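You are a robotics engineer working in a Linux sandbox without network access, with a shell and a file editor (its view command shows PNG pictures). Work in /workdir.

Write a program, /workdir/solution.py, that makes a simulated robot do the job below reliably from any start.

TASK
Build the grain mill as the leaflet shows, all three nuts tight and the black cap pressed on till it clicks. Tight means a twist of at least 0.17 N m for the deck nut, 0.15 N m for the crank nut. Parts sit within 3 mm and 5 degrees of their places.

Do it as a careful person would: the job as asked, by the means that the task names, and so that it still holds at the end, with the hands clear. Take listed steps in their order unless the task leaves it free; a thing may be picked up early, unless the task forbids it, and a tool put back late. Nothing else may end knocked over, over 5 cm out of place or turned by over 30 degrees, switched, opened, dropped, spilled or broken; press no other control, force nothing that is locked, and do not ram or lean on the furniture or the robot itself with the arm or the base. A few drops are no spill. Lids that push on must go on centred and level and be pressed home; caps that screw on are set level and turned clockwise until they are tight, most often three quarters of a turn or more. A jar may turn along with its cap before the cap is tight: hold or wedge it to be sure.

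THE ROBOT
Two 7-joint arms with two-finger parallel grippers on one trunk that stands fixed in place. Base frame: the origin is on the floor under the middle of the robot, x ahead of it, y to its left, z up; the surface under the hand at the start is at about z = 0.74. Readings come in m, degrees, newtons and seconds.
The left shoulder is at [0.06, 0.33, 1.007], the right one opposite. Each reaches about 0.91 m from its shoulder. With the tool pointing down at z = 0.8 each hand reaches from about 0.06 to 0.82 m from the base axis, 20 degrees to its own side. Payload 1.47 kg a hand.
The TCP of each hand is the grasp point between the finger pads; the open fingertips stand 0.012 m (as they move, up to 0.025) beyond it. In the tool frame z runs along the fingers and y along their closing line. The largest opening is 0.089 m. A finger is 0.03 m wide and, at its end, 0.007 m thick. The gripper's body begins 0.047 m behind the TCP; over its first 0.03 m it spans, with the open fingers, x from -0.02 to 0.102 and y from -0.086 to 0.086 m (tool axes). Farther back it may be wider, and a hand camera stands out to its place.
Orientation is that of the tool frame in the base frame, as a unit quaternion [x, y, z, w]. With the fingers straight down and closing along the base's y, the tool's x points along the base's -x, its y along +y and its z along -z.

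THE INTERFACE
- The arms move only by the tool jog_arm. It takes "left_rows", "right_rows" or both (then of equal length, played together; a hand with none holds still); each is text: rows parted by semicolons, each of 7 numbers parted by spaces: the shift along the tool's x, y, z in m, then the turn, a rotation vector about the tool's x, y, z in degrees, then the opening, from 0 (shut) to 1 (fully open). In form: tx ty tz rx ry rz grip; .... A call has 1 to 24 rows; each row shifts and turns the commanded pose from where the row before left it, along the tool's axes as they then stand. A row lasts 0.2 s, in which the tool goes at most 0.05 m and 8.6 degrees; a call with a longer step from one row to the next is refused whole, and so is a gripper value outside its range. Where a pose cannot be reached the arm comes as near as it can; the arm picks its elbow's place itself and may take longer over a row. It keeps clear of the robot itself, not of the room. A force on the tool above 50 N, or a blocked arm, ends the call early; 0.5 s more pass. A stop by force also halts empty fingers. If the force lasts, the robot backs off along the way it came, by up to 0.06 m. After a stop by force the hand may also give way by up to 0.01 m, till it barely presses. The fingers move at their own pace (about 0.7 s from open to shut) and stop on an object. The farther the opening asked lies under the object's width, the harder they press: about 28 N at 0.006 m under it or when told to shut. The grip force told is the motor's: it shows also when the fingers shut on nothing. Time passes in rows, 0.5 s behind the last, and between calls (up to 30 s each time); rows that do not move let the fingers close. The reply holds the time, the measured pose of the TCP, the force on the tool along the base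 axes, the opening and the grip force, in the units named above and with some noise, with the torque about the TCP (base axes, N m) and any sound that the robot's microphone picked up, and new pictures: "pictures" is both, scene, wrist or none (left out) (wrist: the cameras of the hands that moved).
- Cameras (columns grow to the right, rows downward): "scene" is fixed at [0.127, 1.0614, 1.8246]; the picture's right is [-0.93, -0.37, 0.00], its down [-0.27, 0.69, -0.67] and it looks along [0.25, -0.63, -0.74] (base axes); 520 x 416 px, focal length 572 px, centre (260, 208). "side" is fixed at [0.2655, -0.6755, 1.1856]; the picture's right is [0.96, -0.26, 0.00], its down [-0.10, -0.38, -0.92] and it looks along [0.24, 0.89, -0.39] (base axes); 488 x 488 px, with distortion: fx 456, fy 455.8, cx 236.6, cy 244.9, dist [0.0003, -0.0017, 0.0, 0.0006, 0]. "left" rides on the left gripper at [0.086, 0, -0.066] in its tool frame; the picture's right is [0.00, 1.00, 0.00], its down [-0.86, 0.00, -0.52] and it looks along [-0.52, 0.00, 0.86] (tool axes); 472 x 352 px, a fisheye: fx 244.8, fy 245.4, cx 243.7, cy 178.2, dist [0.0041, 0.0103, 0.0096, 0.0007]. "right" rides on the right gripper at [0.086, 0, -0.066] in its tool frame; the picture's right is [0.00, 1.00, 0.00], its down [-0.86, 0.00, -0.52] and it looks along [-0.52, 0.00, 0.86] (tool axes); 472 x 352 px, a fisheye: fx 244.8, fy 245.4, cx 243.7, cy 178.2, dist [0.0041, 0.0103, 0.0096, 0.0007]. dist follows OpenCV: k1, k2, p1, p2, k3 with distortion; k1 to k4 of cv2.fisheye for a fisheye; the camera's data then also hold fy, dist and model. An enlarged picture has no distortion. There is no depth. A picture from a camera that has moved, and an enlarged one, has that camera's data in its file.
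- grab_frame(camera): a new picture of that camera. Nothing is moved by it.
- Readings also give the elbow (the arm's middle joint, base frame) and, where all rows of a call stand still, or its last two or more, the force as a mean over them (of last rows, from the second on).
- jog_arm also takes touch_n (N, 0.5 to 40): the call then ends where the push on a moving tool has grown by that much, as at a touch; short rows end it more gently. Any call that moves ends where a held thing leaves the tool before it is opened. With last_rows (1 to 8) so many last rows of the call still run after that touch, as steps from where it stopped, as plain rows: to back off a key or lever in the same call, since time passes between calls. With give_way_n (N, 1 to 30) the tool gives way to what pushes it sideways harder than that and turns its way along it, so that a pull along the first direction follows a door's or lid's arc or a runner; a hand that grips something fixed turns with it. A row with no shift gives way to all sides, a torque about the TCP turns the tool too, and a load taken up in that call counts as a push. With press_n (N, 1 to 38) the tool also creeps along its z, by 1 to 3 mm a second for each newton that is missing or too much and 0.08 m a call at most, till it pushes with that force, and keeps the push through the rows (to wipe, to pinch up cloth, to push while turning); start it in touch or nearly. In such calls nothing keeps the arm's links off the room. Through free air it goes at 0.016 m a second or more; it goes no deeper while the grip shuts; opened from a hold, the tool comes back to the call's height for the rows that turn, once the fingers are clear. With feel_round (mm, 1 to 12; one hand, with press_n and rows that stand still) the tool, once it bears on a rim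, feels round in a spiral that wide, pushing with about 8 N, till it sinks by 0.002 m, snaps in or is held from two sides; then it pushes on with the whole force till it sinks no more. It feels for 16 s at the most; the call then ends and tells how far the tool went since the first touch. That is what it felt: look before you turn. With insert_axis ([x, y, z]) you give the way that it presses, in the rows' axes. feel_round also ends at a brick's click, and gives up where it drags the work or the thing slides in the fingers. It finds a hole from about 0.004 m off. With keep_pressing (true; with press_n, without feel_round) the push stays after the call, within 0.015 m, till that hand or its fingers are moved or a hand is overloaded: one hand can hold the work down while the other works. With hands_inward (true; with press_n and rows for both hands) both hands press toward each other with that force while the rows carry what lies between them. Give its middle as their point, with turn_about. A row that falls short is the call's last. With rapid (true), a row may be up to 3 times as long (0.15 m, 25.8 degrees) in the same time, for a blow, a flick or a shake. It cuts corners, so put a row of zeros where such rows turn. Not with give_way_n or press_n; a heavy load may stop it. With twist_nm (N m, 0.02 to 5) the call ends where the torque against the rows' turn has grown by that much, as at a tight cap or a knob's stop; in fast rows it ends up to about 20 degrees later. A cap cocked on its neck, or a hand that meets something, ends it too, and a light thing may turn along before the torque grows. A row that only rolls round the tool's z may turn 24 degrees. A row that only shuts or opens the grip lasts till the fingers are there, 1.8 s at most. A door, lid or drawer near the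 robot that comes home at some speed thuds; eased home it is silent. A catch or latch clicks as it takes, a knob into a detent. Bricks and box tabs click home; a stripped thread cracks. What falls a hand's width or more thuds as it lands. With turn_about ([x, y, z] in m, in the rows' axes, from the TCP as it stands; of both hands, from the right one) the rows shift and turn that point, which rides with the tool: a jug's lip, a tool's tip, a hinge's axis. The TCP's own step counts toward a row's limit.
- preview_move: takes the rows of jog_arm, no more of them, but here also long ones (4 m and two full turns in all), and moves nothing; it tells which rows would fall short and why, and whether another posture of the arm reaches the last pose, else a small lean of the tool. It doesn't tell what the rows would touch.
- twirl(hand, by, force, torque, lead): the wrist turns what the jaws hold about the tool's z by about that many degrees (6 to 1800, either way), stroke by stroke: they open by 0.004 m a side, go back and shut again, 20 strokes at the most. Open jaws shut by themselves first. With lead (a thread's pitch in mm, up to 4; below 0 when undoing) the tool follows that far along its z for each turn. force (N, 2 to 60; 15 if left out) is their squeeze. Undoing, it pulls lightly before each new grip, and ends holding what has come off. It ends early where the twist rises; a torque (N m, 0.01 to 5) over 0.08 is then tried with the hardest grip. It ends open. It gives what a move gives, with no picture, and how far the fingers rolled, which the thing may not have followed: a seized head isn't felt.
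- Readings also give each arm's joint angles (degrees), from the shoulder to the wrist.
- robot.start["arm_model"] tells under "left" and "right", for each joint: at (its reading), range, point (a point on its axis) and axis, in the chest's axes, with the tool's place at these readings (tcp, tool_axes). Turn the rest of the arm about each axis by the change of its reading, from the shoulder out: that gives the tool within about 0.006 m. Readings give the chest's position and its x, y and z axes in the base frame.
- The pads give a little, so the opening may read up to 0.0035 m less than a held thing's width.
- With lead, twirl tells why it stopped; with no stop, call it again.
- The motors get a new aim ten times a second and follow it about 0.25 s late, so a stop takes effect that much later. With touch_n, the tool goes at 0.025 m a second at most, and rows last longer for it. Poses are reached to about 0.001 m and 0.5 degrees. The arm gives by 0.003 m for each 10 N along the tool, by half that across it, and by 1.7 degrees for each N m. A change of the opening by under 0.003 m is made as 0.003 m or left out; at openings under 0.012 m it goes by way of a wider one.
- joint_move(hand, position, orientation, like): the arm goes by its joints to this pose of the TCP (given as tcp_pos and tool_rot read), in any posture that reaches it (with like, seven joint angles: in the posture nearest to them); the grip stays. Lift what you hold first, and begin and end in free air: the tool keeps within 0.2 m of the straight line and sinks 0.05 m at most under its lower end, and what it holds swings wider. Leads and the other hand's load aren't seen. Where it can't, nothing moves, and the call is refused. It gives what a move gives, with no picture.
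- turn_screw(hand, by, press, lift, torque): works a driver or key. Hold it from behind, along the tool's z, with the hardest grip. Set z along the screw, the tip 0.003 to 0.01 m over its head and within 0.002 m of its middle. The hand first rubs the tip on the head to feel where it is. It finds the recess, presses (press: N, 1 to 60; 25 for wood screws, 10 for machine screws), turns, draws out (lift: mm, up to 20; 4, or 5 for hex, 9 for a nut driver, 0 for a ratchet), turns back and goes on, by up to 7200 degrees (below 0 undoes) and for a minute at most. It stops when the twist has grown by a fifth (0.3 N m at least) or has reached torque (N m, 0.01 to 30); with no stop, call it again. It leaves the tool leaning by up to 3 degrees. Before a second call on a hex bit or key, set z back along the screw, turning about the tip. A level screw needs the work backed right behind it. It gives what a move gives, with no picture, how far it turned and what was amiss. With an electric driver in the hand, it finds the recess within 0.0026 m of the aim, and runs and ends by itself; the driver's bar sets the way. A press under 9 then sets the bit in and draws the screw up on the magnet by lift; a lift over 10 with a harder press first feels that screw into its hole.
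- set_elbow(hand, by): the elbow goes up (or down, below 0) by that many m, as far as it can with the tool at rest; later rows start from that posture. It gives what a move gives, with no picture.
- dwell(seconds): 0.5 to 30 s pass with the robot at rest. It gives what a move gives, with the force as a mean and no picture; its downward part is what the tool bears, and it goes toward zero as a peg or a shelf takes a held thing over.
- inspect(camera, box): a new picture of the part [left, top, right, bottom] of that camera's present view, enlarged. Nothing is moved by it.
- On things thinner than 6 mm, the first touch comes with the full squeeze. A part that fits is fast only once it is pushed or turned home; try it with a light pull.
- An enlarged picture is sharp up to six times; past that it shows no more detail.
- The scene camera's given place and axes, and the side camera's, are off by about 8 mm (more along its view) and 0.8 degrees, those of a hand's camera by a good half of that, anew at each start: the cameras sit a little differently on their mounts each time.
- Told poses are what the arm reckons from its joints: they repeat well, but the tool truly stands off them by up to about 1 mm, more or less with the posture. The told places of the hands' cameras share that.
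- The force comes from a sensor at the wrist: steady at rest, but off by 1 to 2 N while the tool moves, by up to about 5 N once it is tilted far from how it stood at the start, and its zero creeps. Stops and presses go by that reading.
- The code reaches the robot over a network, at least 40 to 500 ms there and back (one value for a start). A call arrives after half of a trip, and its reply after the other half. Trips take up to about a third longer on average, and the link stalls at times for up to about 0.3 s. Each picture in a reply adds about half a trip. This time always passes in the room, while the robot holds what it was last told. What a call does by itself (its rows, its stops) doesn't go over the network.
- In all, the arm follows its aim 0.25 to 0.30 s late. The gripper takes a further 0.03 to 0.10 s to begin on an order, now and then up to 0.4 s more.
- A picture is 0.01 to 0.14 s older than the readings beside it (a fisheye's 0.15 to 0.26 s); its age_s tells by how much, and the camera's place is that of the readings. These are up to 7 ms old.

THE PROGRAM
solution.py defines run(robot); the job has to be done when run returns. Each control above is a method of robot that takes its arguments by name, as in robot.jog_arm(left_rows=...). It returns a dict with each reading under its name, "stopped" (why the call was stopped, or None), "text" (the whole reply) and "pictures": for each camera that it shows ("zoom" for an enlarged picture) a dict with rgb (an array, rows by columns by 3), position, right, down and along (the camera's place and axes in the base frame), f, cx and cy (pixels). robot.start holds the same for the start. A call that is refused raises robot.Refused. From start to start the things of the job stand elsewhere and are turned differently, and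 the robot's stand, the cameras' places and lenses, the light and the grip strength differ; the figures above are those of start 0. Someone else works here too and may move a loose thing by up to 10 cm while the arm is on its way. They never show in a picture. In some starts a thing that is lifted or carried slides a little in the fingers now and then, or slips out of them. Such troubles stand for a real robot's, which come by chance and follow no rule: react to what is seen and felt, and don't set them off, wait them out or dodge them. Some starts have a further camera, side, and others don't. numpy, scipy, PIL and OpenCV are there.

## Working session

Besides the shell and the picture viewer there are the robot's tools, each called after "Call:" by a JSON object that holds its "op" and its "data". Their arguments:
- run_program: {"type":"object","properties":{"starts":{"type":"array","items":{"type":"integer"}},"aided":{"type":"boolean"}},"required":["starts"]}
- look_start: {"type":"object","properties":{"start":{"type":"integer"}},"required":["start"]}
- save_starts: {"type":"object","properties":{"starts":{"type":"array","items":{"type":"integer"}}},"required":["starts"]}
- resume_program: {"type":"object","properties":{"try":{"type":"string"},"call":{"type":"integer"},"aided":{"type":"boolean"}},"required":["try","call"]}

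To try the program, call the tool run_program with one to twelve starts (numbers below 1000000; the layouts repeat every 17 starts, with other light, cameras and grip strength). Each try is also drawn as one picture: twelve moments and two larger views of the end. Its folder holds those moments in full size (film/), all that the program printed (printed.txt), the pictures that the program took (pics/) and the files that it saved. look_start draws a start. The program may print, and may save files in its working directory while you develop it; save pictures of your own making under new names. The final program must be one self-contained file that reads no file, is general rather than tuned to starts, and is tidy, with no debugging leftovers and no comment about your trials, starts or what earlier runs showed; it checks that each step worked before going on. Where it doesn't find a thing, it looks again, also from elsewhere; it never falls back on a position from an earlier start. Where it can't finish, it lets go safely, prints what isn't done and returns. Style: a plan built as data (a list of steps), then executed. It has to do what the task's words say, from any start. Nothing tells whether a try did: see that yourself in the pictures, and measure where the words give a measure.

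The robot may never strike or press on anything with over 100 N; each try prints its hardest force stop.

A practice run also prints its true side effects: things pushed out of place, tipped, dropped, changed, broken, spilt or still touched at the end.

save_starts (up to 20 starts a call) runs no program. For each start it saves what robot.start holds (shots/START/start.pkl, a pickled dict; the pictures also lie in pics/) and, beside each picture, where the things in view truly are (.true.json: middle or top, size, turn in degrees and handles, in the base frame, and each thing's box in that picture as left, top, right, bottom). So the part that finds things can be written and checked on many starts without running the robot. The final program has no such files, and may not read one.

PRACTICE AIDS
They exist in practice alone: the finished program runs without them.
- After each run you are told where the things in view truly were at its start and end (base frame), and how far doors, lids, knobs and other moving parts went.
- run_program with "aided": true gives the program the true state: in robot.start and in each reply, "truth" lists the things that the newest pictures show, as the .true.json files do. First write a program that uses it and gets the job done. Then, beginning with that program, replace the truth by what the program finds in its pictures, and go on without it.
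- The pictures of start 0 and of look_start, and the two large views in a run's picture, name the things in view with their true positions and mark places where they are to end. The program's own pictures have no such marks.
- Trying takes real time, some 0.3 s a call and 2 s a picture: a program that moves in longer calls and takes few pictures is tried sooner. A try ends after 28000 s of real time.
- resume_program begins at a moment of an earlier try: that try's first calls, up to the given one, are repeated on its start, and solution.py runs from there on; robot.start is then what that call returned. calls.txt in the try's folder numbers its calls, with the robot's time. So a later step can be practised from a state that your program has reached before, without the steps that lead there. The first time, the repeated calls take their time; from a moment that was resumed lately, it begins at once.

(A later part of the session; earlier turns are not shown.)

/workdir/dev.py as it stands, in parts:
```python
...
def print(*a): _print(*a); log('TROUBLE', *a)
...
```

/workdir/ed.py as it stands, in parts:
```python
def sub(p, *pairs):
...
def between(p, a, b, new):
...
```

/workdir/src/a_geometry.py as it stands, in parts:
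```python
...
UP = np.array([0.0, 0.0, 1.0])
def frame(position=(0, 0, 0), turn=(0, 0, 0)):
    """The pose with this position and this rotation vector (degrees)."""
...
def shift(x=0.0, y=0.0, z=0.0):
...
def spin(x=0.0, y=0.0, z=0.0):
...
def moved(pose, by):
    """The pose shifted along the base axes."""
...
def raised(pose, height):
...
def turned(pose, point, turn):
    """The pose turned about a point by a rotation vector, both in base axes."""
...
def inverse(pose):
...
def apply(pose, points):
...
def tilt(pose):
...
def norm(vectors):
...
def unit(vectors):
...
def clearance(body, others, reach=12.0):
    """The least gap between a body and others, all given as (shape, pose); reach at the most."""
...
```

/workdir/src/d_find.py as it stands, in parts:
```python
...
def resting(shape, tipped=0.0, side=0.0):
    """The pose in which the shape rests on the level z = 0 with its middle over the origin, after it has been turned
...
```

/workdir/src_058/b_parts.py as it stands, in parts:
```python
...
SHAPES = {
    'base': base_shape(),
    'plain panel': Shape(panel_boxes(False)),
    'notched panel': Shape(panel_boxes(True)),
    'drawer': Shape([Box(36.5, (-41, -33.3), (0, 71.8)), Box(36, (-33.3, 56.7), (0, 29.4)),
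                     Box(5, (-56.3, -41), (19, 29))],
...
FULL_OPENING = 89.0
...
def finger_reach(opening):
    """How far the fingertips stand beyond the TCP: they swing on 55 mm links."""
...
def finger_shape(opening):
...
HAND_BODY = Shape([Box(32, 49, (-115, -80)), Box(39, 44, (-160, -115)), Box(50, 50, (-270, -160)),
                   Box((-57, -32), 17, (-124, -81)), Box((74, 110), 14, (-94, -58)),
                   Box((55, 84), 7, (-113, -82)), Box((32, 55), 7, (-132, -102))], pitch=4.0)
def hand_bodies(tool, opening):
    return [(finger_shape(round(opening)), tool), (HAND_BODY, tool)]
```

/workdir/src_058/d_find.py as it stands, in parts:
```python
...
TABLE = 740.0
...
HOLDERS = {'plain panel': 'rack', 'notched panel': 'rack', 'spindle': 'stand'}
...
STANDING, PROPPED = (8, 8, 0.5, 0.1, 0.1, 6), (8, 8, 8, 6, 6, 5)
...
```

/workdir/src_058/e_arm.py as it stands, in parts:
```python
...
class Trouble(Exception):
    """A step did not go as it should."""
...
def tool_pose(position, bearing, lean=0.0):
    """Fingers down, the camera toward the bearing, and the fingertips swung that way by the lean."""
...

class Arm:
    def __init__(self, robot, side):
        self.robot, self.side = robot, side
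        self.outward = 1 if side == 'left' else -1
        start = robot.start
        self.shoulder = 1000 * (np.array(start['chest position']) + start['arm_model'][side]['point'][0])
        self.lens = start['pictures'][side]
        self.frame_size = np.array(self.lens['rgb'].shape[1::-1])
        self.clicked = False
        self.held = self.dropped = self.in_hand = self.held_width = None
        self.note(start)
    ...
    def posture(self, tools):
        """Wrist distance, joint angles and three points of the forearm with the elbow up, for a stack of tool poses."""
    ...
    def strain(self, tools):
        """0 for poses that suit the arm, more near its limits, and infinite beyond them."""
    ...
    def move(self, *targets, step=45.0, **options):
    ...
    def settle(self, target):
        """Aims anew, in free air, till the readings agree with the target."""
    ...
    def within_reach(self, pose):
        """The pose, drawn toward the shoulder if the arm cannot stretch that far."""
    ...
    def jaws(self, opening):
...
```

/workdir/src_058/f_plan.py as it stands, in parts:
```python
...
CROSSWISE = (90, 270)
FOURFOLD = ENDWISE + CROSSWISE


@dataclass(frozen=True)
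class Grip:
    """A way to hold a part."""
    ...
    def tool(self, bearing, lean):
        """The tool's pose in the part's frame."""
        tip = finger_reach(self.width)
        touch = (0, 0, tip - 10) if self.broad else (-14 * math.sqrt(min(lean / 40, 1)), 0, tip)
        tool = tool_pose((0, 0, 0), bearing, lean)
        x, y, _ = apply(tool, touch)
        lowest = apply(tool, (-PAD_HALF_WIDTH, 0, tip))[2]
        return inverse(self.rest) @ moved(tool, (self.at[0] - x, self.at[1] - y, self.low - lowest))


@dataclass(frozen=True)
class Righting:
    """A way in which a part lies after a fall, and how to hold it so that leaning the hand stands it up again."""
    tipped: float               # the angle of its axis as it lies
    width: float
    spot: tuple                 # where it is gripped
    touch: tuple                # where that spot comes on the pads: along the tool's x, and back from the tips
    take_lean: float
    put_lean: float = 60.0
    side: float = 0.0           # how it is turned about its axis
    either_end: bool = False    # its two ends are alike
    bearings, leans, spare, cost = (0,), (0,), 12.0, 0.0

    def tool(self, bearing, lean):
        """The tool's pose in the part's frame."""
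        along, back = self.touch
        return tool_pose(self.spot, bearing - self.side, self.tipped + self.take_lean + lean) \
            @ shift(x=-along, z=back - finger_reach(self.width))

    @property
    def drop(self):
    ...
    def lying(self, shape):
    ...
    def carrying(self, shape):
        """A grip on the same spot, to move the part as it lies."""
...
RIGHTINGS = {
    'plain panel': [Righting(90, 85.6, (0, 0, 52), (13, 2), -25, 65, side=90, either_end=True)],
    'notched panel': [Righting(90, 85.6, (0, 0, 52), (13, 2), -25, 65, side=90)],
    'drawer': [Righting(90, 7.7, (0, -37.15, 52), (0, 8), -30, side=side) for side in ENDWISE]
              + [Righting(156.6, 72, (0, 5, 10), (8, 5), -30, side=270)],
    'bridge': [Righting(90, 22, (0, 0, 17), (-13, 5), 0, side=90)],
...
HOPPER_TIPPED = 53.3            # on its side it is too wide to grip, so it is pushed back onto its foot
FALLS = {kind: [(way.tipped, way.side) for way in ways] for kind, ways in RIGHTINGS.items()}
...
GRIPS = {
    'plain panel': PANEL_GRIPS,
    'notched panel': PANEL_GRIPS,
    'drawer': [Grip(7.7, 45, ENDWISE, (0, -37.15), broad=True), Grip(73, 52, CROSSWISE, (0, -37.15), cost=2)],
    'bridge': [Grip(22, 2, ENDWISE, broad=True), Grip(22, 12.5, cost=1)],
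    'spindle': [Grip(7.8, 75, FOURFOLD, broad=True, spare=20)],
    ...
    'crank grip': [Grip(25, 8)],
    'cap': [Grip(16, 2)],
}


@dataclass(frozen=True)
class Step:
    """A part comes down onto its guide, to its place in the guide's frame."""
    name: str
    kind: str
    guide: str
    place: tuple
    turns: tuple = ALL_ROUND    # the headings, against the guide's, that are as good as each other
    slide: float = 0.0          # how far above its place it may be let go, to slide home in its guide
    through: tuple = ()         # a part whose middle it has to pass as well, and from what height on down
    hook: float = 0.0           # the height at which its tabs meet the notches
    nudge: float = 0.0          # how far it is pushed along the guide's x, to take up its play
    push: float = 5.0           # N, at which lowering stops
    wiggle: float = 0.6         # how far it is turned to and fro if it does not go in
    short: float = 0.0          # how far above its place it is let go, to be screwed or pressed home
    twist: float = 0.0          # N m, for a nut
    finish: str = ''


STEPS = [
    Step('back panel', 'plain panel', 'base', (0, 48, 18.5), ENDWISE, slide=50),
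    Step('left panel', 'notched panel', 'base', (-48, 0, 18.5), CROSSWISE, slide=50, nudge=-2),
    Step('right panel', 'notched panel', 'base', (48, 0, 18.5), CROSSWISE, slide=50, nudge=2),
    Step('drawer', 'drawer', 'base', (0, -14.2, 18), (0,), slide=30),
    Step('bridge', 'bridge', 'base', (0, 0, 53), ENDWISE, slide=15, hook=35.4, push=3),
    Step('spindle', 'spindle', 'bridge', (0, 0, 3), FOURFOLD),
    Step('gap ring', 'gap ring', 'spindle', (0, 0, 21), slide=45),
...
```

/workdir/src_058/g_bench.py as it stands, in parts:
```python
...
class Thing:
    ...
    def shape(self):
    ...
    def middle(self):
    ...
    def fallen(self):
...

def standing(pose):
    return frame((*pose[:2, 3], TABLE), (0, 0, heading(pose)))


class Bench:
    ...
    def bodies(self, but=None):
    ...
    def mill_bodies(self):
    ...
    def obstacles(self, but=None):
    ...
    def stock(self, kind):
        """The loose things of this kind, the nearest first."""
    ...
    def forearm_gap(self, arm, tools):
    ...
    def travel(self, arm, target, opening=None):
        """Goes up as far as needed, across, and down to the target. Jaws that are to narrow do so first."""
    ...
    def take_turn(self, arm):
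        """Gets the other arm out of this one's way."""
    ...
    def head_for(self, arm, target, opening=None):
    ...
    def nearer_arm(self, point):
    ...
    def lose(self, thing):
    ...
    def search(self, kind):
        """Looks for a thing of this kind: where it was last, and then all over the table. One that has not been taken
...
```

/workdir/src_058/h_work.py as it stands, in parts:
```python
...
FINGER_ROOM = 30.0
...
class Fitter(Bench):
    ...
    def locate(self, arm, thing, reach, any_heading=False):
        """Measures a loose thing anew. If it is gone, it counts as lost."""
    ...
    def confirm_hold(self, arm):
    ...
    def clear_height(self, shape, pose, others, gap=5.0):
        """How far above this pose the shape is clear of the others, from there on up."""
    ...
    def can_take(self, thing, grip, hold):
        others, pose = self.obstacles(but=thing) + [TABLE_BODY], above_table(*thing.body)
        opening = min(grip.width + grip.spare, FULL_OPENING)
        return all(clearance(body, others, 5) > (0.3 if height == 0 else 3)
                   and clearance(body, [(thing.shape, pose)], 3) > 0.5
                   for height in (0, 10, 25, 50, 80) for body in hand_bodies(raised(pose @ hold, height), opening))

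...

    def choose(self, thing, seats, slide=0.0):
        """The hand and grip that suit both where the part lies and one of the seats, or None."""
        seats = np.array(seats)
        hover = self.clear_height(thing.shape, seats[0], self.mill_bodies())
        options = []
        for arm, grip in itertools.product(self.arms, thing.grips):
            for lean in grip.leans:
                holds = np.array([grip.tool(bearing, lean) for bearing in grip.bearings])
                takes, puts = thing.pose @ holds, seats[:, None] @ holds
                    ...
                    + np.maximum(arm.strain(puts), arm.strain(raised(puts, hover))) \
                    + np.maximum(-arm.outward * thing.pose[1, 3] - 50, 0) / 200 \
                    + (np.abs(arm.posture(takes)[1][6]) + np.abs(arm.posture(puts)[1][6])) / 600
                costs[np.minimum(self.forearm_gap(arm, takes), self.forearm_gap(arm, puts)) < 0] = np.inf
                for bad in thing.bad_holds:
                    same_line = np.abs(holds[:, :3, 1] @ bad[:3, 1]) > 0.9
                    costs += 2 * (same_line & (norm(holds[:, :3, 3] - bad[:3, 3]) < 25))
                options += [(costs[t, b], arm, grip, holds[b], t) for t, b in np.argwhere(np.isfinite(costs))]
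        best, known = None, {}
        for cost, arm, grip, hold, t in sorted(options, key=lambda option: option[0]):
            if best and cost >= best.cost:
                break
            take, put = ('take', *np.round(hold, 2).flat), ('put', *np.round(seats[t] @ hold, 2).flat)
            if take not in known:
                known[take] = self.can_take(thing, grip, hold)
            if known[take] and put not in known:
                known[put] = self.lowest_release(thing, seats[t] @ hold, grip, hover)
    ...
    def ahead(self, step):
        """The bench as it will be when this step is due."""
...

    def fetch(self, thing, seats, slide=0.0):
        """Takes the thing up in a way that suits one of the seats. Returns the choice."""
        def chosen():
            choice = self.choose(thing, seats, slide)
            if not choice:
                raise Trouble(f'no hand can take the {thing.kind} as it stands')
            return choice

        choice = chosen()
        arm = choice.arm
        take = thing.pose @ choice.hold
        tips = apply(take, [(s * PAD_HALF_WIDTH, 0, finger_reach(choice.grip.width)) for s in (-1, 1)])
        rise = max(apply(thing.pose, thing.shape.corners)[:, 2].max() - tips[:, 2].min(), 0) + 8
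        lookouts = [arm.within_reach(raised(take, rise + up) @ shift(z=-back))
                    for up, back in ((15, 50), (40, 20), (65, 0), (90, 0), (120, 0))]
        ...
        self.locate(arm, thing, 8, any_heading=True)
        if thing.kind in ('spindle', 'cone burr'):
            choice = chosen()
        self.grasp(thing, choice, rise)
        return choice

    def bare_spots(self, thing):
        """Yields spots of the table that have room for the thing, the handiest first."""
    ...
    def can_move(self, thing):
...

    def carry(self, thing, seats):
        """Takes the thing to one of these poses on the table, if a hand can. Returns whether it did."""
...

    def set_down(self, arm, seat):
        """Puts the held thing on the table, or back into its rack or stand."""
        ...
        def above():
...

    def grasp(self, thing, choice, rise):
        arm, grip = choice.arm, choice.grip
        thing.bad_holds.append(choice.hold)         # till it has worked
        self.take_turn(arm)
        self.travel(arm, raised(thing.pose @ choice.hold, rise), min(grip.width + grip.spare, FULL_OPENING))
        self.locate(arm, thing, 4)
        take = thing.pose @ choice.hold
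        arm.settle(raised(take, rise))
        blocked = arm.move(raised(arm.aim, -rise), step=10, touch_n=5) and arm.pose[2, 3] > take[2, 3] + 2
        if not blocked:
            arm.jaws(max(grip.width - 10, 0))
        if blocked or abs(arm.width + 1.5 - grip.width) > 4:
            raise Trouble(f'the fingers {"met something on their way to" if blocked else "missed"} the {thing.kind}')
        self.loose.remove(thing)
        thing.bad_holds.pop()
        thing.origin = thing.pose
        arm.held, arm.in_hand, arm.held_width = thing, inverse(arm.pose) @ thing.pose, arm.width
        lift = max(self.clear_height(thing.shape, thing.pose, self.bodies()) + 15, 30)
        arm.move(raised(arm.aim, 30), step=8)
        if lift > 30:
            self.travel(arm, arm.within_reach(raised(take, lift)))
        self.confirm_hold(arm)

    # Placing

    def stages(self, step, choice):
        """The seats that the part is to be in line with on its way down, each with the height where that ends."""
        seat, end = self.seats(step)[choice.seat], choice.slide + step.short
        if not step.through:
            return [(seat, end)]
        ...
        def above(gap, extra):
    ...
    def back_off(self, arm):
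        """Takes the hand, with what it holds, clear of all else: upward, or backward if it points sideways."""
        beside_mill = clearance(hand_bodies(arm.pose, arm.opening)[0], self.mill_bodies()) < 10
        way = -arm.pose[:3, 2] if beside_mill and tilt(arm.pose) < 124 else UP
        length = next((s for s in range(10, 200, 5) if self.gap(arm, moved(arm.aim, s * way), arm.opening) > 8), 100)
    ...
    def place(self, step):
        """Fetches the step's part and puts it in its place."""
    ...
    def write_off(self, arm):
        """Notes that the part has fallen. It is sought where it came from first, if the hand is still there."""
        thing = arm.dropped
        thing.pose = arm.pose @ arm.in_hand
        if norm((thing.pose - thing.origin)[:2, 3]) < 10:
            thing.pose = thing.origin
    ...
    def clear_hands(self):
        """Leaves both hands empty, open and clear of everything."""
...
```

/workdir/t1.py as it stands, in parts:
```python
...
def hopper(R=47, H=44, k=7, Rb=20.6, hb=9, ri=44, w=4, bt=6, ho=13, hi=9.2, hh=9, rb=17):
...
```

```bash
cd /workdir && export OMP_NUM_THREADS=1 OPENBLAS_NUM_THREADS=1; (python t_hunt.py false > hunt_false.txt 2>&1 &) ; cat src/i_finish.py
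```

```text
# ----------------------------------------------------------------------------
# Tightening the nuts and pressing the cap home
# ----------------------------------------------------------------------------

CRANK_LENGTH = 72.3
FORK, FORK_RUN = 12.0, 100.0    # the opening round the crank's pin, and the straight way in to it
RIM_GRIP = Grip(6.6, 39, ENDWISE, (0, 43.7), broad=True, spare=10, leans=(0, 10, 20, 30))


class Wrench:
    """A hand round an upright nut. It turns about the nut through the widest range of bearings that is free."""

    def __init__(self, arm, nut, lean, others):
        self.arm, self.lean, self.grip, self.centre = arm, lean, GRIPS[nut.kind][0], nut.pose[:3, 3]
        self.wide, self.fast = self.grip.width + 10, 8 if lean else 23

        def free(bearing):
            tool = self.tool(bearing)
            gaps = (clearance(body, others, 3) for body in hand_bodies(tool, self.wide))
            return np.isfinite(arm.strain(tool)) and all(gap > 1 for gap in gaps)

        runs = itertools.groupby(arm.azimuth(nut.pose) + np.arange(-140, 141, 10), free)
        self.bearings = max((list(run) for is_free, run in runs if is_free), key=len, default=[0])
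        self.last, self.first = self.bearings[0], self.bearings[-1]
        self.middle, self.span = (self.first + self.last) / 2, self.first - self.last

    def tool(self, bearing):
        return moved(self.grip.tool(bearing, self.lean), self.centre)

    @property
    def bearing(self):
        return self.middle + wrap(bearing_of(self.arm.aim) - self.middle)

    def turn(self, to, most, opening, **options):
        """Sets the jaws, then turns to this bearing by so many degrees a row at the most."""
        bearings = np.linspace(self.bearing, to, 1 + math.ceil(abs(to - self.bearing) / most))
        poses = [self.arm.aim] + [self.tool(bearing) for bearing in bearings]
        return self.arm.follow(poses, [opening] * len(poses), **options)

    def stroke(self, length, most, twist):
        """Takes a new grip and turns clockwise. Returns whether the twist was reached."""
        self.turn(self.first, self.fast, self.wide)
        reason = self.turn(max(self.first - length, self.last), most, 0, twist_nm=twist)
        if abs(self.arm.width - self.grip.width) > 4:
            raise Trouble('the nut is not between the fingers')
        return reason is not None and 'torque' in reason

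    def run_down(self, turns):
        """Spins the nut down its thread till it is snug."""
        for _ in range(math.ceil(360 * (turns + 4) / self.span)):
            if self.stroke(360, self.fast, 0.1) and self.stroke(83, 4, 0.08):
                return
        raise Trouble('the nut does not get snug')

    def undo(self, angle):
        self.turn(max(self.first - angle, self.last), self.fast, self.wide)
        self.turn(self.first, 6, 0)

    def tighten(self, twist):
        """Turns till the wrist feels well over this twist, or a little over it where the fingers slip first."""
        for spare in (0.07, 0.07, 0.07, 0.07, 0.03, 0.02):
            if self.stroke(104, 5, twist + spare) and self.stroke(41, 2, twist + spare):
                return
        raise Trouble('the nut does not get tight')


class Builder(Fitter):

    @property
    def helper(self):
        """The arm that holds the crank while the other tightens its nut."""
        return self.other(self.nearer_arm(self.mill['base'].middle))

    def turns(self, step):
        """The crank goes on pointing to the helper's side."""
        if step.kind != 'crank':
            return step.turns
        return [min(step.turns, key=lambda turn: abs(wrap(heading(self.seat(step, turn)) - 110 * self.helper.outward)))]

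    def set_wrench(self, step, arms):
        """Puts the hand that suits best round the step's nut."""
        nut, seat = self.mill[step.name], self.seat(step, 0)
        others = self.obstacles(but=nut)
        wrench = max((Wrench(arm, Thing(nut.kind, seat), lean, others) for arm in arms for lean in (0, 10, 20, 30)),
                     key=lambda w: min(w.span, 130) / (1 + w.lean / 10) - norm(w.arm.pose[:3, 3] - w.centre) / 50)
        if wrench.span < 40:
            raise Trouble(f'no hand can turn the {step.name}')
        arm = wrench.arm
        self.get_ready(arm, wrench.tool(wrench.middle))
        self.view_mill(arm, raised(wrench.tool(wrench.middle), 40), step.name, *{'crank'} & set(self.mill))
        wrench.centre = np.array([*nut.pose[:2, 3], self.seat(step, 0)[2, 3]])
        self.travel(arm, raised(wrench.tool(wrench.middle), 25), wrench.wide + 10)
        arm.settle(raised(wrench.tool(wrench.middle), 25))
        if arm.move(raised(arm.aim, -25), step=6, touch_n=5):
            raise Trouble(f'the fingers met something on their way to the {step.name}')
        return wrench

    def fork_crank(self, wrench):
        """Puts the helper's fingers loosely round the crank's pin, so that the spindle cannot turn along."""
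        helper, crank = self.helper, self.mill['crank']
        hub = frame(crank.pose[:3, 3], (0, 0, heading(crank.pose)))
        others = self.obstacles() + [body for bearing in wrench.bearings[::2]
                                     for body in hand_bodies(wrench.tool(bearing), wrench.wide)]
        options = []
        for skew, lean in itertools.product(range(-45, 46, 15), (60, 75, 90)):
            tool = hub @ tool_pose((CRANK_LENGTH, 0, 33), 180 + skew, lean) @ shift(z=12 - finger_reach(FORK))
            aslant = wrap(bearing_of(tool) + 70 * helper.outward)
            strain = max(helper.strain(tool), helper.strain(tool @ shift(z=-FORK_RUN)))
            options.append((strain + (abs(aslant) / 2 + abs(skew) + 90 - lean) / 60, tool))
        for cost, tool in sorted(options, key=lambda option: option[0]):
            if np.isfinite(cost) and all(clearance(body, others) > 3 for back in np.linspace(0, FORK_RUN, 5)
                                         for body in hand_bodies(tool @ shift(z=-back), 36)):
                self.travel(helper, tool @ shift(z=-FORK_RUN), 36)
                if helper.move(tool, step=15, touch_n=6):
                    raise Trouble('the helping hand met something on its way to the crank')
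                return helper.jaws(FORK)
        raise Trouble('no hand can hold the crank')

    def tighten_deck_nut(self, step):
        wrench = self.set_wrench(step, self.arms)
        wrench.run_down(step.short)
        wrench.tighten(step.twist)
        self.let_off(wrench)

    def tighten_crank_nut(self, step):
        """The nut drags the spindle askew in the crank's square hole. Undoing it a little brings the spindle back,
        and a light load on the crank's end then keeps it there."""
        helper = self.helper
        wrench = self.set_wrench(step, [self.other(helper)])
        self.fork_crank(wrench)
        forked = helper.aim
        wrench.run_down(step.short)
        wrench.undo(120)
        helper.move(raised(forked, -16), step=1.5, touch_n=1.5)
        helper.aim = helper.pose
        helper.follow([helper.aim] * 6, press_n=3, insert_axis=(-helper.pose[2, :3]).tolist(), keep_pressing=True)
        wrench.tighten(step.twist)
        self.mill['crank'].pose = levelled(self.mill['crank'].pose)
        self.let_off(wrench)
        helper.aim = helper.pose
        helper.move(forked)
        helper.jaws(36)
        helper.move(forked @ shift(z=-FORK_RUN), step=15)
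        self.park(helper)

    def let_off(self, wrench):
        wrench.arm.jaws(wrench.wide)
        self.back_off(wrench.arm)

    def press_cap(self, step):
        """Presses on the cap with the shut fingertips, harder each time, till it clicks."""
        cap = self.mill[step.name]
        top = apply(cap.pose, (0, 0, cap.shape.high[2]))

        def tool(arm, lean):
            return tool_pose(top, arm.azimuth(cap.pose), lean) @ shift(x=12 * (lean > 0), z=-finger_reach(0))

        arm, lean = min(itertools.product(self.arms, (0, 10, 20, 30)), key=lambda way: way[1] / 10
                        + way[0].strain(raised(tool(*way), 10)) + norm(way[0].pose[:3, 3] - top) / 1000)
        self.get_ready(arm, tool(arm, lean))
        self.view_mill(arm, raised(tool(arm, lean), 35), step.name)
        top = apply(cap.pose, (0, 0, cap.shape.high[2]))
        self.travel(arm, raised(tool(arm, lean), 20))
        arm.jaws(0)
        arm.settle(raised(tool(arm, lean), 6))
        for force in (12, 18, 25, 32):
            arm.move(raised(arm.aim, -30), step=1.5, touch_n=force)
            arm.move(raised(tool(arm, lean), 6), step=4)
            if any(hand.clicked for hand in self.arms):
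                return arm.move(raised(arm.aim, 30))
        raise Trouble('the cap does not click')

    def point_crank(self, step):
        """Turns the spindle by its nut till the crank points as on the leaflet."""
        crank = self.mill['crank']
        wrench = self.set_wrench(step, self.arms)
        for _ in range(8):
            off = wrap(heading(crank.pose) - heading(self.mill['base'].pose))
            if abs(off) < 2:
                break
            turn = np.clip(off, -wrench.span, wrench.span)
            wrench.turn(wrench.middle + turn / 2, wrench.fast, wrench.wide)
            wrench.turn(wrench.middle - turn / 2, 5, 0)
            wrench.arm.jaws(wrench.wide)
            hub = frame(crank.pose[:3, 3])
            for name in ('crank', 'crank grip', 'cap'):
                self.mill[name].pose = hub @ spin(z=-turn) @ inverse(hub) @ self.mill[name].pose
            wrench.turn(wrench.middle, wrench.fast, wrench.wide)
            self.measure_part(wrench.arm, 'crank')
        self.let_off(wrench)

    def rim_hold(self, hopper):
        """The arm and the hold on the hopper's rim that suit best."""
        holds = [spin(z=turn) @ RIM_GRIP.tool(bearing, lean)
                 for turn, bearing, lean in itertools.product(ALL_ROUND, RIM_GRIP.bearings, RIM_GRIP.leans)]
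        options = [(arm.strain(raised(hopper.pose @ hold, 25)) + (180 - tilt(hold)) / 30, arm, hold)
                   for arm in self.arms for hold in holds]
        for cost, arm, hold in sorted(options, key=lambda option: option[0]):
            if np.isfinite(cost) and self.can_take(hopper, RIM_GRIP, hold):
                return arm, hold
        raise Trouble('no hand can turn the hopper')

    def measure_bar(self, arm, hopper):
        """Measures the hopper's heading, which only its narrow bar shows."""
        view, bodies = arm.picture(apply(hopper.pose, hopper.shape.sparse)), self.bodies(but=hopper)
        fits = [fit_edges(hopper.shape, hopper.pose @ spin(z=turn), view, belief(SOME_PLAY), bodies, (1, 1))
                for turn in range(-18, 19)]
        hopper.pose = max(fits, key=lambda fit: fit.support).pose

    def point_hopper(self, step):
        """Turns the hopper by its rim till its bar lies as on the leaflet, since the spindle drags it along."""
        hopper, opening = self.mill[step.name], RIM_GRIP.width + RIM_GRIP.spare
        arm, hold = self.rim_hold(hopper)
        self.get_ready(arm, hopper.pose @ hold)
        for _ in range(4):
            self.view_mill(arm, raised(hopper.pose @ hold, 60), step.name)
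            self.measure_bar(arm, hopper)
            off = wrap(heading(hopper.pose) - heading(self.mill['base'].pose), 180)
            if abs(off) < 2.5:
                return
            self.travel(arm, raised(hopper.pose @ hold, 15), opening)
            arm.settle(raised(hopper.pose @ hold, 15))
            if arm.move(raised(arm.aim, -15), step=4, touch_n=4):
                raise Trouble("the fingers met something on their way to the hopper's rim")
            arm.jaws(0)
            arm.move(*(turned(arm.aim, hopper.pose[:3, 3], -share * off * UP) for share in (0.25, 0.5, 0.75, 1)))
            hopper.pose = hopper.pose @ spin(z=-off)
            arm.jaws(opening)
            self.back_off(arm)
        raise Trouble('the hopper does not stay as it is turned')
```

```bash
cd /workdir && python - <<'E'
from ed import sub, between
# ---- plan
sub('src/f_plan.py','''        return inverse(self.rest) @ moved(tool, (self.at[0] - x, self.at[1] - y, self.low - lowest))
''','''        return inverse(self.rest) @ moved(tool, (self.at[0] - x, self.at[1] - y, self.low - lowest))

    @functools.cached_property
    def holds(self):
        return np.array([self.tool(bearing, lean) for lean in self.leans for bearing in self.bearings])


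@dataclass(frozen=True)
class Pinch:
    """A rough way to hold a part that lies askew or hemmed in: across one of its axes, from any side."""
    width: float
    axis: str
    spots: list
    turns: tuple = (0,)         # the turns about the part's z that give more such spots
    spare, cost = 12.0, 2.0

    @functools.cached_property
    def holds(self):
        across = {'x': spin(z=90), 'y': frame(), 'z': spin(x=90)}[self.axis]
        tools = np.array([spin(y=roll) @ spin(z=flip) @ shift(x=along, z=4 - finger_reach(self.width))
                          for roll in ALL_ROUND for flip in ENDWISE for along in (0, -11, 11)])
        return np.vstack([spin(z=turn) @ frame(spot) @ across @ tools for turn in self.turns for spot in self.spots])
''')
between('src/f_plan.py','    bearings, leans, spare, cost = (0,), (0,), 12.0, 0.0','    @property\n    def drop','''    spare, cost = 12.0, 0.0

    @property
    def holds(self):
        along, back = self.touch
        return np.array([tool_pose(self.spot, -self.side, self.tipped + self.take_lean)
                         @ shift(x=-along, z=back - finger_reach(self.width))])

''')
sub('src/f_plan.py','''    'cap': [Grip(16, 2)],
}
''','''    'cap': [Grip(16, 2)],
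}

HALF_ROUND, ROUND = ALL_ROUND[:12:2], ALL_ROUND[::2]
PANEL_PINCHES = [Pinch(7.8, 'y', [(0, 0, 14), (0, 0, 60), (30, 0, 12), (30, 0, 37), (30, 0, 62)], ENDWISE),
                 Pinch(73.8, 'z', [(26, 0, 36.9)], ENDWISE), Pinch(85.6, 'x', [(0, 0, z) for z in (12, 37, 62)])]

PINCHES = {
    'plain panel': PANEL_PINCHES,
    'notched panel': PANEL_PINCHES,
    'drawer': [Pinch(7.7, 'y', [(x, -37.15, z) for x in (-24, 0, 24) for z in (44, 60)]),
               Pinch(4.8, 'x', [(x, y, 18) for x in (-33.6, 33.6) for y in (-10, 25)]),
               Pinch(4.7, 'y', [(0, 54.35, 18)]), Pinch(72, 'x', [(0, y, 15) for y in (-15, 10, 40)])],
    'bridge': [Pinch(22, 'y', [(0, 0, 8), (30, 0, 6)], ENDWISE), Pinch(11.5, 'z', [(32, 0, 5.75)], ENDWISE)],
    'spindle': [Pinch(7.8, axis, [(0, 0, z) for z in (42, 65, 95)]) for axis in 'xy'],
    'gap ring': [Pinch(21, 'y', [(0, 0, 3.5)], HALF_ROUND), Pinch(7, 'z', [(0, 0, 3.5)])],
    'cone burr': [Pinch(30, 'y', [(0, 0, 8)], HALF_ROUND), Pinch(21, 'z', [(0, 0, 10.5)])],
    'deck': [Pinch(12, 'z', [(42, 0, 6), (42, 42, 6)], FOURFOLD)],
    'ring burr': [Pinch(58, 'y', [(0, 0, 22.5)], HALF_ROUND), Pinch(47.8, 'y', [(0, 0, 7)], HALF_ROUND),
                  Pinch(27, 'z', [(15, 0, 13.5)], FOURFOLD)],
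    'deck nut': [Pinch(22.4, 'y', [(0, 0, 6)], HALF_ROUND), Pinch(12, 'z', [(0, 0, 6)])],
    'hopper': [Pinch(6.6, 'y', [(0, 43.7, 43)], ROUND), Pinch(40, 'y', [(0, 0, 4)], HALF_ROUND)],
    'sleeve': [Pinch(17.9, 'y', [(0, 0, 12), (0, 0, 38)], HALF_ROUND), Pinch(50, 'z', [(0, 0, 25)])],
    'crank': [Pinch(11.7, 'y', [(36, 0, 5.8)]), Pinch(8, 'z', [(36, 0, 5.8)]),
              *(Pinch(6.9, axis, [(72.3, 0, 36)]) for axis in 'xy')],
    'crank nut': [Pinch(25.4, 'y', [(0, 0, 5.5)], HALF_ROUND), Pinch(11, 'z', [(0, 0, 5.5)])],
    'crank grip': [Pinch(25, 'y', [(0, 0, 15)], HALF_ROUND), Pinch(30, 'z', [(0, 0, 15)])],
    'cap': [Pinch(16, 'y', [(0, 0, 5.5)], HALF_ROUND), Pinch(14, 'z', [(0, 0, 7)])],
}
''')
# ---- arm
sub('src/e_arm.py','''

class Arm:''','''

def way_out(tool):
    """Upward, as nearly as the open pads can slide off what is between them."""
    return unit(UP - tool[2, 1] * tool[:3, 1])


def drawn_out(tool, length):
    return moved(tool, length * way_out(tool))


def workable(tools):
    """Which of these poses have the fingers not far from downward, and the pads not far from side by side."""
    return (tools[..., 2, 2] < -0.15) & (np.abs(tools[..., 2, 1]) < 0.8)


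class Arm:''')
# ---- Thing
between('src/g_bench.py','    @property\n    def righting','def standing(','''    @property
    def askew(self):
        return self.spread == ASKEW

    @property
    def righting(self):
        """The known way in which it lies after a fall, or None."""
        return next((way for way in RIGHTINGS.get(self.kind, ())
                     if way.lying(self.shape)[2, :3] @ self.pose[2, :3] > math.cos(math.radians(15))), None)

    @property
    def alike(self):
        """The poses that are the same to look at, but offer other grips."""
        way = self.righting
        if way and way.tipped == 180:
            return [self.pose @ spin(z=turn) for turn in range(0, 360, 90 if self.kind == 'cone burr' else 45)]
        if way and way.either_end:
            return [self.pose, turned(self.pose, self.middle, 180 * self.pose[:3, :3] @ way.lying(self.shape)[2, :3])]
        return [self.pose]

    @property
    def grips(self):
        way = self.righting
        return [way, way.carrying(self.shape)] if way else [] if self.fallen else GRIPS[self.kind]


''')
E
cat hunt_false.txt; cat ed.py
```

```text
def sub(p, *pairs):
    s=open(p).read()
    for a,b in zip(pairs[::2],pairs[1::2]):
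        assert s.count(a)==1,(p,a,s.count(a))
        s=s.replace(a,b)
    open(p,'w').write(s)
def between(p, a, b, new):
    s=open(p).read(); i=s.index(a); j=s.index(b,i) if b else len(s)
    open(p,'w').write(s[:i]+new+s[j:])
```

```bash
cd /workdir && python - <<'E'
from ed import sub, between
H='src/h_work.py'
sub(H,'''for height in (0, 10, 25, 50, 80) for body in hand_bodies(raised(pose @ hold, height), opening))''',
'''for height in (0, 10, 25, 50, 80) for body in hand_bodies(drawn_out(pose @ hold, height), opening))''')
between(H,'    def choose(self','        best, known = None','''    def choose(self, thing, seats, slide=0.0, grips=None):
        """The hand and grip that suit both where the part lies and one of the seats, or None."""
        seats = np.array(seats)
        hover = self.clear_height(thing.shape, seats[0], self.mill_bodies())
        options = []
        for arm, grip in itertools.product(self.arms, grips or thing.grips):
            holds = grip.holds[workable(thing.pose @ grip.holds)]
            takes, puts = thing.pose @ holds, seats[:, None] @ holds
            costs = np.maximum(arm.strain(takes), arm.strain(raised(takes, 40))) + grip.cost \\
                + np.arccos(np.minimum(-takes[:, 2, 2], 1)) + 2 * np.abs(takes[:, 2, 1]) \\
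                + np.maximum(arm.strain(puts), arm.strain(raised(puts, hover))) \\
                + np.maximum(-arm.outward * thing.pose[1, 3] - 50, 0) / 200 \\
                + (np.abs(arm.posture(takes)[1][6]) + np.abs(arm.posture(puts)[1][6])) / 600
            costs[np.minimum(self.forearm_gap(arm, takes), self.forearm_gap(arm, puts)) < 0] = np.inf
            costs[(lowest_of_hand(puts, grip.width) < TABLE - slide) | ~workable(puts)] = np.inf
            for bad in thing.bad_holds:
                same_line = np.abs(holds[:, :3, 1] @ bad[:3, 1]) > 0.9
                costs += 2 * (same_line & (norm(holds[:, :3, 3] - bad[:3, 3]) < 25))
            options += [(costs[t, b], arm, grip, holds[b], t) for t, b in np.argwhere(np.isfinite(costs))]
''')
sub('src/b_parts.py','''    return [(finger_shape(round(opening)), tool), (HAND_BODY, tool)]
''','''    return [(finger_shape(round(opening)), tool), (HAND_BODY, tool)]


def lowest_of_hand(tools, opening):
    """The height of the hand's lowest corner, for a stack of tool poses."""
    upward = tools[..., 2, :3]
    return tools[..., 2, 3] + np.min([np.minimum(upward * box.low, upward * box.high).sum(-1)
                                      for box in finger_shape(round(opening)).solids + HAND_BODY.solids], 0)
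''')
sub(H,'''    def fetch(self, thing, seats, slide=0.0):''','''    def fetch(self, thing, seats, slide=0.0, grips=None):''',
'''            choice = self.choose(thing, seats, slide)
            if not choice:''','''            choice = self.choose(thing, seats, slide, grips)
            if not choice:''',
'''        rise = max(apply(thing.pose, thing.shape.corners)[:, 2].max() - tips[:, 2].min(), 0) + 8
''','''        rise = max((apply(thing.pose, thing.shape.corners) @ way_out(take)).max() - (tips @ way_out(take)).min(), 0) + 8
''',
'''arm.within_reach(raised(take, rise + up) @ shift(z=-back))''','''arm.within_reach(raised(drawn_out(take, rise), up) @ shift(z=-back))''',
'''        if thing.kind in ('spindle', 'cone burr'):
            choice''','''        if thing.kind in ('spindle', 'cone burr') and not grips:
            choice''')
between(H,'    def carry(self','    def set_down(','''    def carry(self, thing, seats, drop=0.0, grips=None):
        """Takes the thing to one of these poses on the table, if a hand can, and lets it go there or up to so far
        above. Returns whether it did."""
        seats = [seat for seat in seats if clearance((thing.shape, seat), self.obstacles(but=thing)) > 8]

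        def cost(pose):
            choice = seats and self.choose(replace(thing, pose=pose), seats, drop, grips)
            return choice.cost if choice else np.inf

        least, pose = min(((cost(pose), pose) for pose in thing.alike), key=lambda entry: entry[0])
        if least == np.inf:
            return False
        thing.pose = pose
        choice = self.fetch(thing, seats, drop, grips)
        self.set_down(choice.arm, raised(seats[choice.seat], choice.slide))
        thing.pose, thing.spread = seats[choice.seat], STANDING
        return True

    def stand_up(self, thing, places, handy):
        """Stands the fallen thing up on one of these places where it is handy, or else lays it there so that it can
        be. Returns whether it did either."""
        way = thing.righting
        lying, let_go, upright = way.lying(thing.shape), way.let_go(thing.shape), resting(thing.shape, 0, way.side)
        goals = [place @ let_go for place in places if handy(place @ upright)]
        if self.carry(thing, goals, way.drop):
            thing.pose = thing.pose @ inverse(let_go) @ upright
            if tilt(let_go) > 45:
                self.lose(thing)
            return True
        lairs = [place @ lying for place in places
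                 if goals and self.choose(Thing(thing.kind, place @ lying), goals, way.drop)]
        return self.carry(thing, lairs, way.drop)

    def relay(self, thing, away_from=()):
        """Moves the thing to a bare spot from which a hand can take it to its place when its step is due. One that
        has fallen is stood up, but for the spindle, which cannot stand. Returns whether it was moved."""
        if not self.can_move(thing):
            return False
        step = next(step for step in STEPS if step.kind == thing.kind and step.name not in self.mill)
        later = self.ahead(step)
        rest = resting(thing.shape, *FALLS['spindle'][0]) if thing.kind == 'spindle' else frame()
        spots = (spot for spot in self.bare_spots(thing)
                 if all(norm(spot - other.middle[:2]) > thing.shape.radius + other.shape.radius + 2 * FINGER_ROOM
                        for other in away_from))

        def handy(pose):
            return later.choose(Thing(thing.kind, pose), later.seats(step), step.slide)

        def move_to(spot):
            places = [frame((*spot, TABLE), (0, 0, turn)) for turn in EIGHTFOLD]
            if thing.fallen and thing.kind != 'spindle':
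                return self.stand_up(thing, places, handy)
            return self.carry(thing, [place @ rest for place in places if handy(place @ rest)])

        return any(map(move_to, itertools.islice(spots, 30)))

    def lay_out(self, thing):
        """Takes the thing by any hold to a bare spot, and lets it go there in a known way of resting, or else as near
        to upright as the hand allows. Returns whether it did."""
        grips = GRIPS[thing.kind] + PINCHES[thing.kind]
        if not self.choose(thing, [thing.pose], 150, grips):
            return False
        rests = [(0, 0)] * (thing.kind != 'spindle') + FALLS.get(thing.kind, [])
        spots = list(itertools.islice(self.bare_spots(thing), 0, 10, 5))
        places = [frame((*spot, TABLE), (0, 0, turn)) for spot in spots for turn in EIGHTFOLD]
        for way in rests + list(itertools.product(range(30, 180, 20), FOURFOLD)):
            if self.carry(thing, [place @ resting(thing.shape, *way) for place in places], 8, grips):
                if way not in rests:
                    self.lose(thing)
                return True
        return False

    def make_room(self, thing):
        """Moves the nearest part that may keep the fingers from the thing. Returns whether one was moved."""
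        gaps = {other: clearance(thing.body, [other.body], FINGER_ROOM)
                for other in self.loose if other is not thing and other.kind in GRIPS and other.kind not in HOLDERS}
        return any(self.relay(other, [thing]) for other in sorted(gaps, key=gaps.get) if gaps[other] < FINGER_ROOM)

    def tip_back(self, hopper):
        """Pushes on the top of a fallen hopper's rim with the shut fingers, till it drops back onto its foot. Returns
        whether it did."""
        if hopper.kind != 'hopper' or abs(tilt(hopper.pose) - HOPPER_TIPPED) > 8:
            return False
        axis, push = hopper.pose[:3, 2], Grip(0, 66, at=(32, 0), broad=True)
        lying = frame((*hopper.middle[:2], TABLE), (0, 0, math.degrees(math.atan2(axis[1], axis[0]))))
        starts = [lying @ push.tool(bearing, lean) for lean in (0, 15, 30) for bearing in CROSSWISE + ENDWISE]
        way, nearer = -67 * lying[:3, 0], self.nearer_arm(hopper.middle)
        for start, arm in itertools.product(starts, (nearer, self.other(nearer))):
            tools = [raised(start, 30), start, moved(start, way / 2), moved(start, way)]
            if arm.strain(tools).max() < 2 and all(clearance(body, self.obstacles(but=hopper)) > 5
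                                                   for tool in tools for body in hand_bodies(tool, 0)):
                self.head_for(arm, tools[0], 0)
                arm.move(*tools[1:], step=6, touch_n=6)
                arm.move(raised(arm.aim, 40))
                self.lose(hopper)
                return True
        return False

    def supply(self, step):
        """A part that a hand can take to the step's place. One is sought, stood up and moved till that is so."""
        for _ in range(8):
            if not self.stock(step.kind):
                self.search(step.kind)
            things = self.stock(step.kind)
            for thing in things:
                if (step.kind == 'spindle' or not thing.fallen) and self.choose(thing, self.seats(step), step.slide):
                    return thing
            thing = things[0]
            remedies = (self.relay, self.lay_out, self.make_room) if thing.askew \\
                else (self.tip_back, self.relay, self.make_room, self.lay_out)
            if not any(remedy(thing) for remedy in remedies):
                self.lose(thing)
                raise Trouble(f'no hand can get at the {thing.kind}')
        raise Trouble(f'the {step.kind} cannot be brought within reach')

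    def bring_forward(self):
        """Moves the parts that the growing mill would shut in."""
        while self.lost:
            self.search(next(iter(self.lost)))
        for step in STEPS:
            later = self.ahead(step)
            for thing in later.stock(step.kind)[:1]:
                if not later.can_move(thing):
                    self.relay(thing)

''')
sub('src/f_plan.py','''FOURFOLD = ENDWISE + CROSSWISE
''','''FOURFOLD = ENDWISE + CROSSWISE
EIGHTFOLD = ALL_ROUND[::3]
''')
sub('src/g_bench.py','''for turn in range(0, 360, 90 if self.kind == 'cone burr' else 45)]''','''for turn in (FOURFOLD if self.kind == 'cone burr' else EIGHTFOLD)]''')
between(H,'    def grasp(self','    # Placing','''    def grasp(self, thing, choice, rise):
        arm, grip = choice.arm, choice.grip
        thing.bad_holds.append(choice.hold)         # till it has worked
        self.take_turn(arm)
        self.travel(arm, drawn_out(thing.pose @ choice.hold, rise), min(grip.width + grip.spare, FULL_OPENING))
        self.locate(arm, thing, 4)
        take = thing.pose @ choice.hold
        arm.settle(drawn_out(take, rise))
        blocked = arm.move(drawn_out(arm.aim, -rise), step=10, touch_n=5) and arm.pose[2, 3] > take[2, 3] + 2
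        if not blocked:
            arm.jaws(max(grip.width - 10, 0))
        if blocked or abs(arm.width + 1.5 - grip.width) > 4:
            if thing.origin is not None:            # it may lie otherwise than it seemed
                arm.jaws(grip.width + grip.spare)
                self.back_off(arm)
                self.lose(thing)
            raise Trouble(f'the fingers {"met something on their way to" if blocked else "missed"} the {thing.kind}')
        self.loose.remove(thing)
        thing.bad_holds.pop()
        thing.origin = thing.pose
        arm.held, arm.in_hand, arm.held_width = thing, inverse(arm.pose) @ thing.pose, arm.width
        lift = max(self.clear_height(thing.shape, thing.pose, self.bodies()) + 15, 30)
        arm.move(drawn_out(arm.aim, 30), step=8)
        if lift > 30:
            self.travel(arm, arm.within_reach(raised(arm.aim, lift - 30)))
        if not isinstance(grip, Pinch):
            self.confirm_hold(arm)

''')
sub(H,'''and tilt(arm.pose) < 124 else UP''','''and tilt(arm.pose) < 124 else way_out(arm.pose)''',
'''        """Notes that the part has fallen. It is sought where it came from first, if the hand is still there."""''',
'''        """Notes that the part has fallen. If the hand had hardly lifted it, it is first taken to be where it was."""''',
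'''if norm((thing.pose - thing.origin)[:2, 3]) < 10:''','''if norm((thing.pose - thing.origin)[:2, 3]) < 10 and (thing.pose - thing.origin)[2, 3] < 45:''')
E
cat hunt_false.txt
```

```text
(no output)
```

```bash
cd /workdir && python - <<'E'
from ed import sub, between
H='src/h_work.py'
sub(H,'''                arm.jaws(grip.width + grip.spare)
                self.back_off(arm)
''','''                self.clear_hands()
''',
'''        if not self.can_move(thing):
            return False
        step = next(step for step in STEPS if step.kind == thing.kind and step.name not in self.mill)
''','''        step = next((step for step in STEPS if step.kind == thing.kind and step.name not in self.mill), None)
        if not step or not self.can_move(thing):
            return False
''',
'''for other in self.loose if other is not thing and other.kind in GRIPS and other.kind not in HOLDERS}''',
'''for other in self.loose if other is not thing and other.kind not in HOLDERS}''',
'''abs(tilt(hopper.pose) - HOPPER_TIPPED) > 8:''','''abs(tilt(hopper.pose) - HOPPER_TIPPED) > 8 or hopper.middle[2] > TABLE + 45:''',
'''            if not self.stock(step.kind):
                self.search''','''            if step.kind in self.lost or not self.stock(step.kind):
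                self.search''',
'''            remedies = (self.relay, self.lay_out, self.make_room) if thing.askew \\
                else (self.tip_back, self.relay, self.make_room, self.lay_out)
            if not any(remedy(thing) for remedy in remedies):
''','''            last_resorts = (self.lay_out, self.make_room) if thing.askew else (self.make_room, self.lay_out)
            if not any(remedy(thing) for remedy in (self.tip_back, self.relay, *last_resorts)):
''')
exec(''.join(open(f).read() for f in sorted(__import__('glob').glob('src/[a-f]_*.py'))))
print(apply(resting(SHAPES['hopper'],HOPPER_TIPPED),SHAPES['hopper'].middle))
E
cat hunt_false.txt
```

```text
[ 0.          0.         29.19233759]
```

```bash
cd /workdir && while pgrep -f "t_hunt.py false" >/dev/null; do sleep 3; done; cat hunt_false.txt
```

```text
16 sleeve on crank lead 25 err 42.3 tilt 0/89 z 750 score 0.55 paint 0.91 FLAT hints 0
24 gap ring on deck nut lead 2 err 23.0 tilt 0/0 z 746 score 0.53 paint 0.99 FLAT hints 3
52 spindle on bridge lead 23 err 38.9 tilt 90/5 z 754 score 0.47 paint 0.81 askew hints 4
0 of 60 flat 2
```

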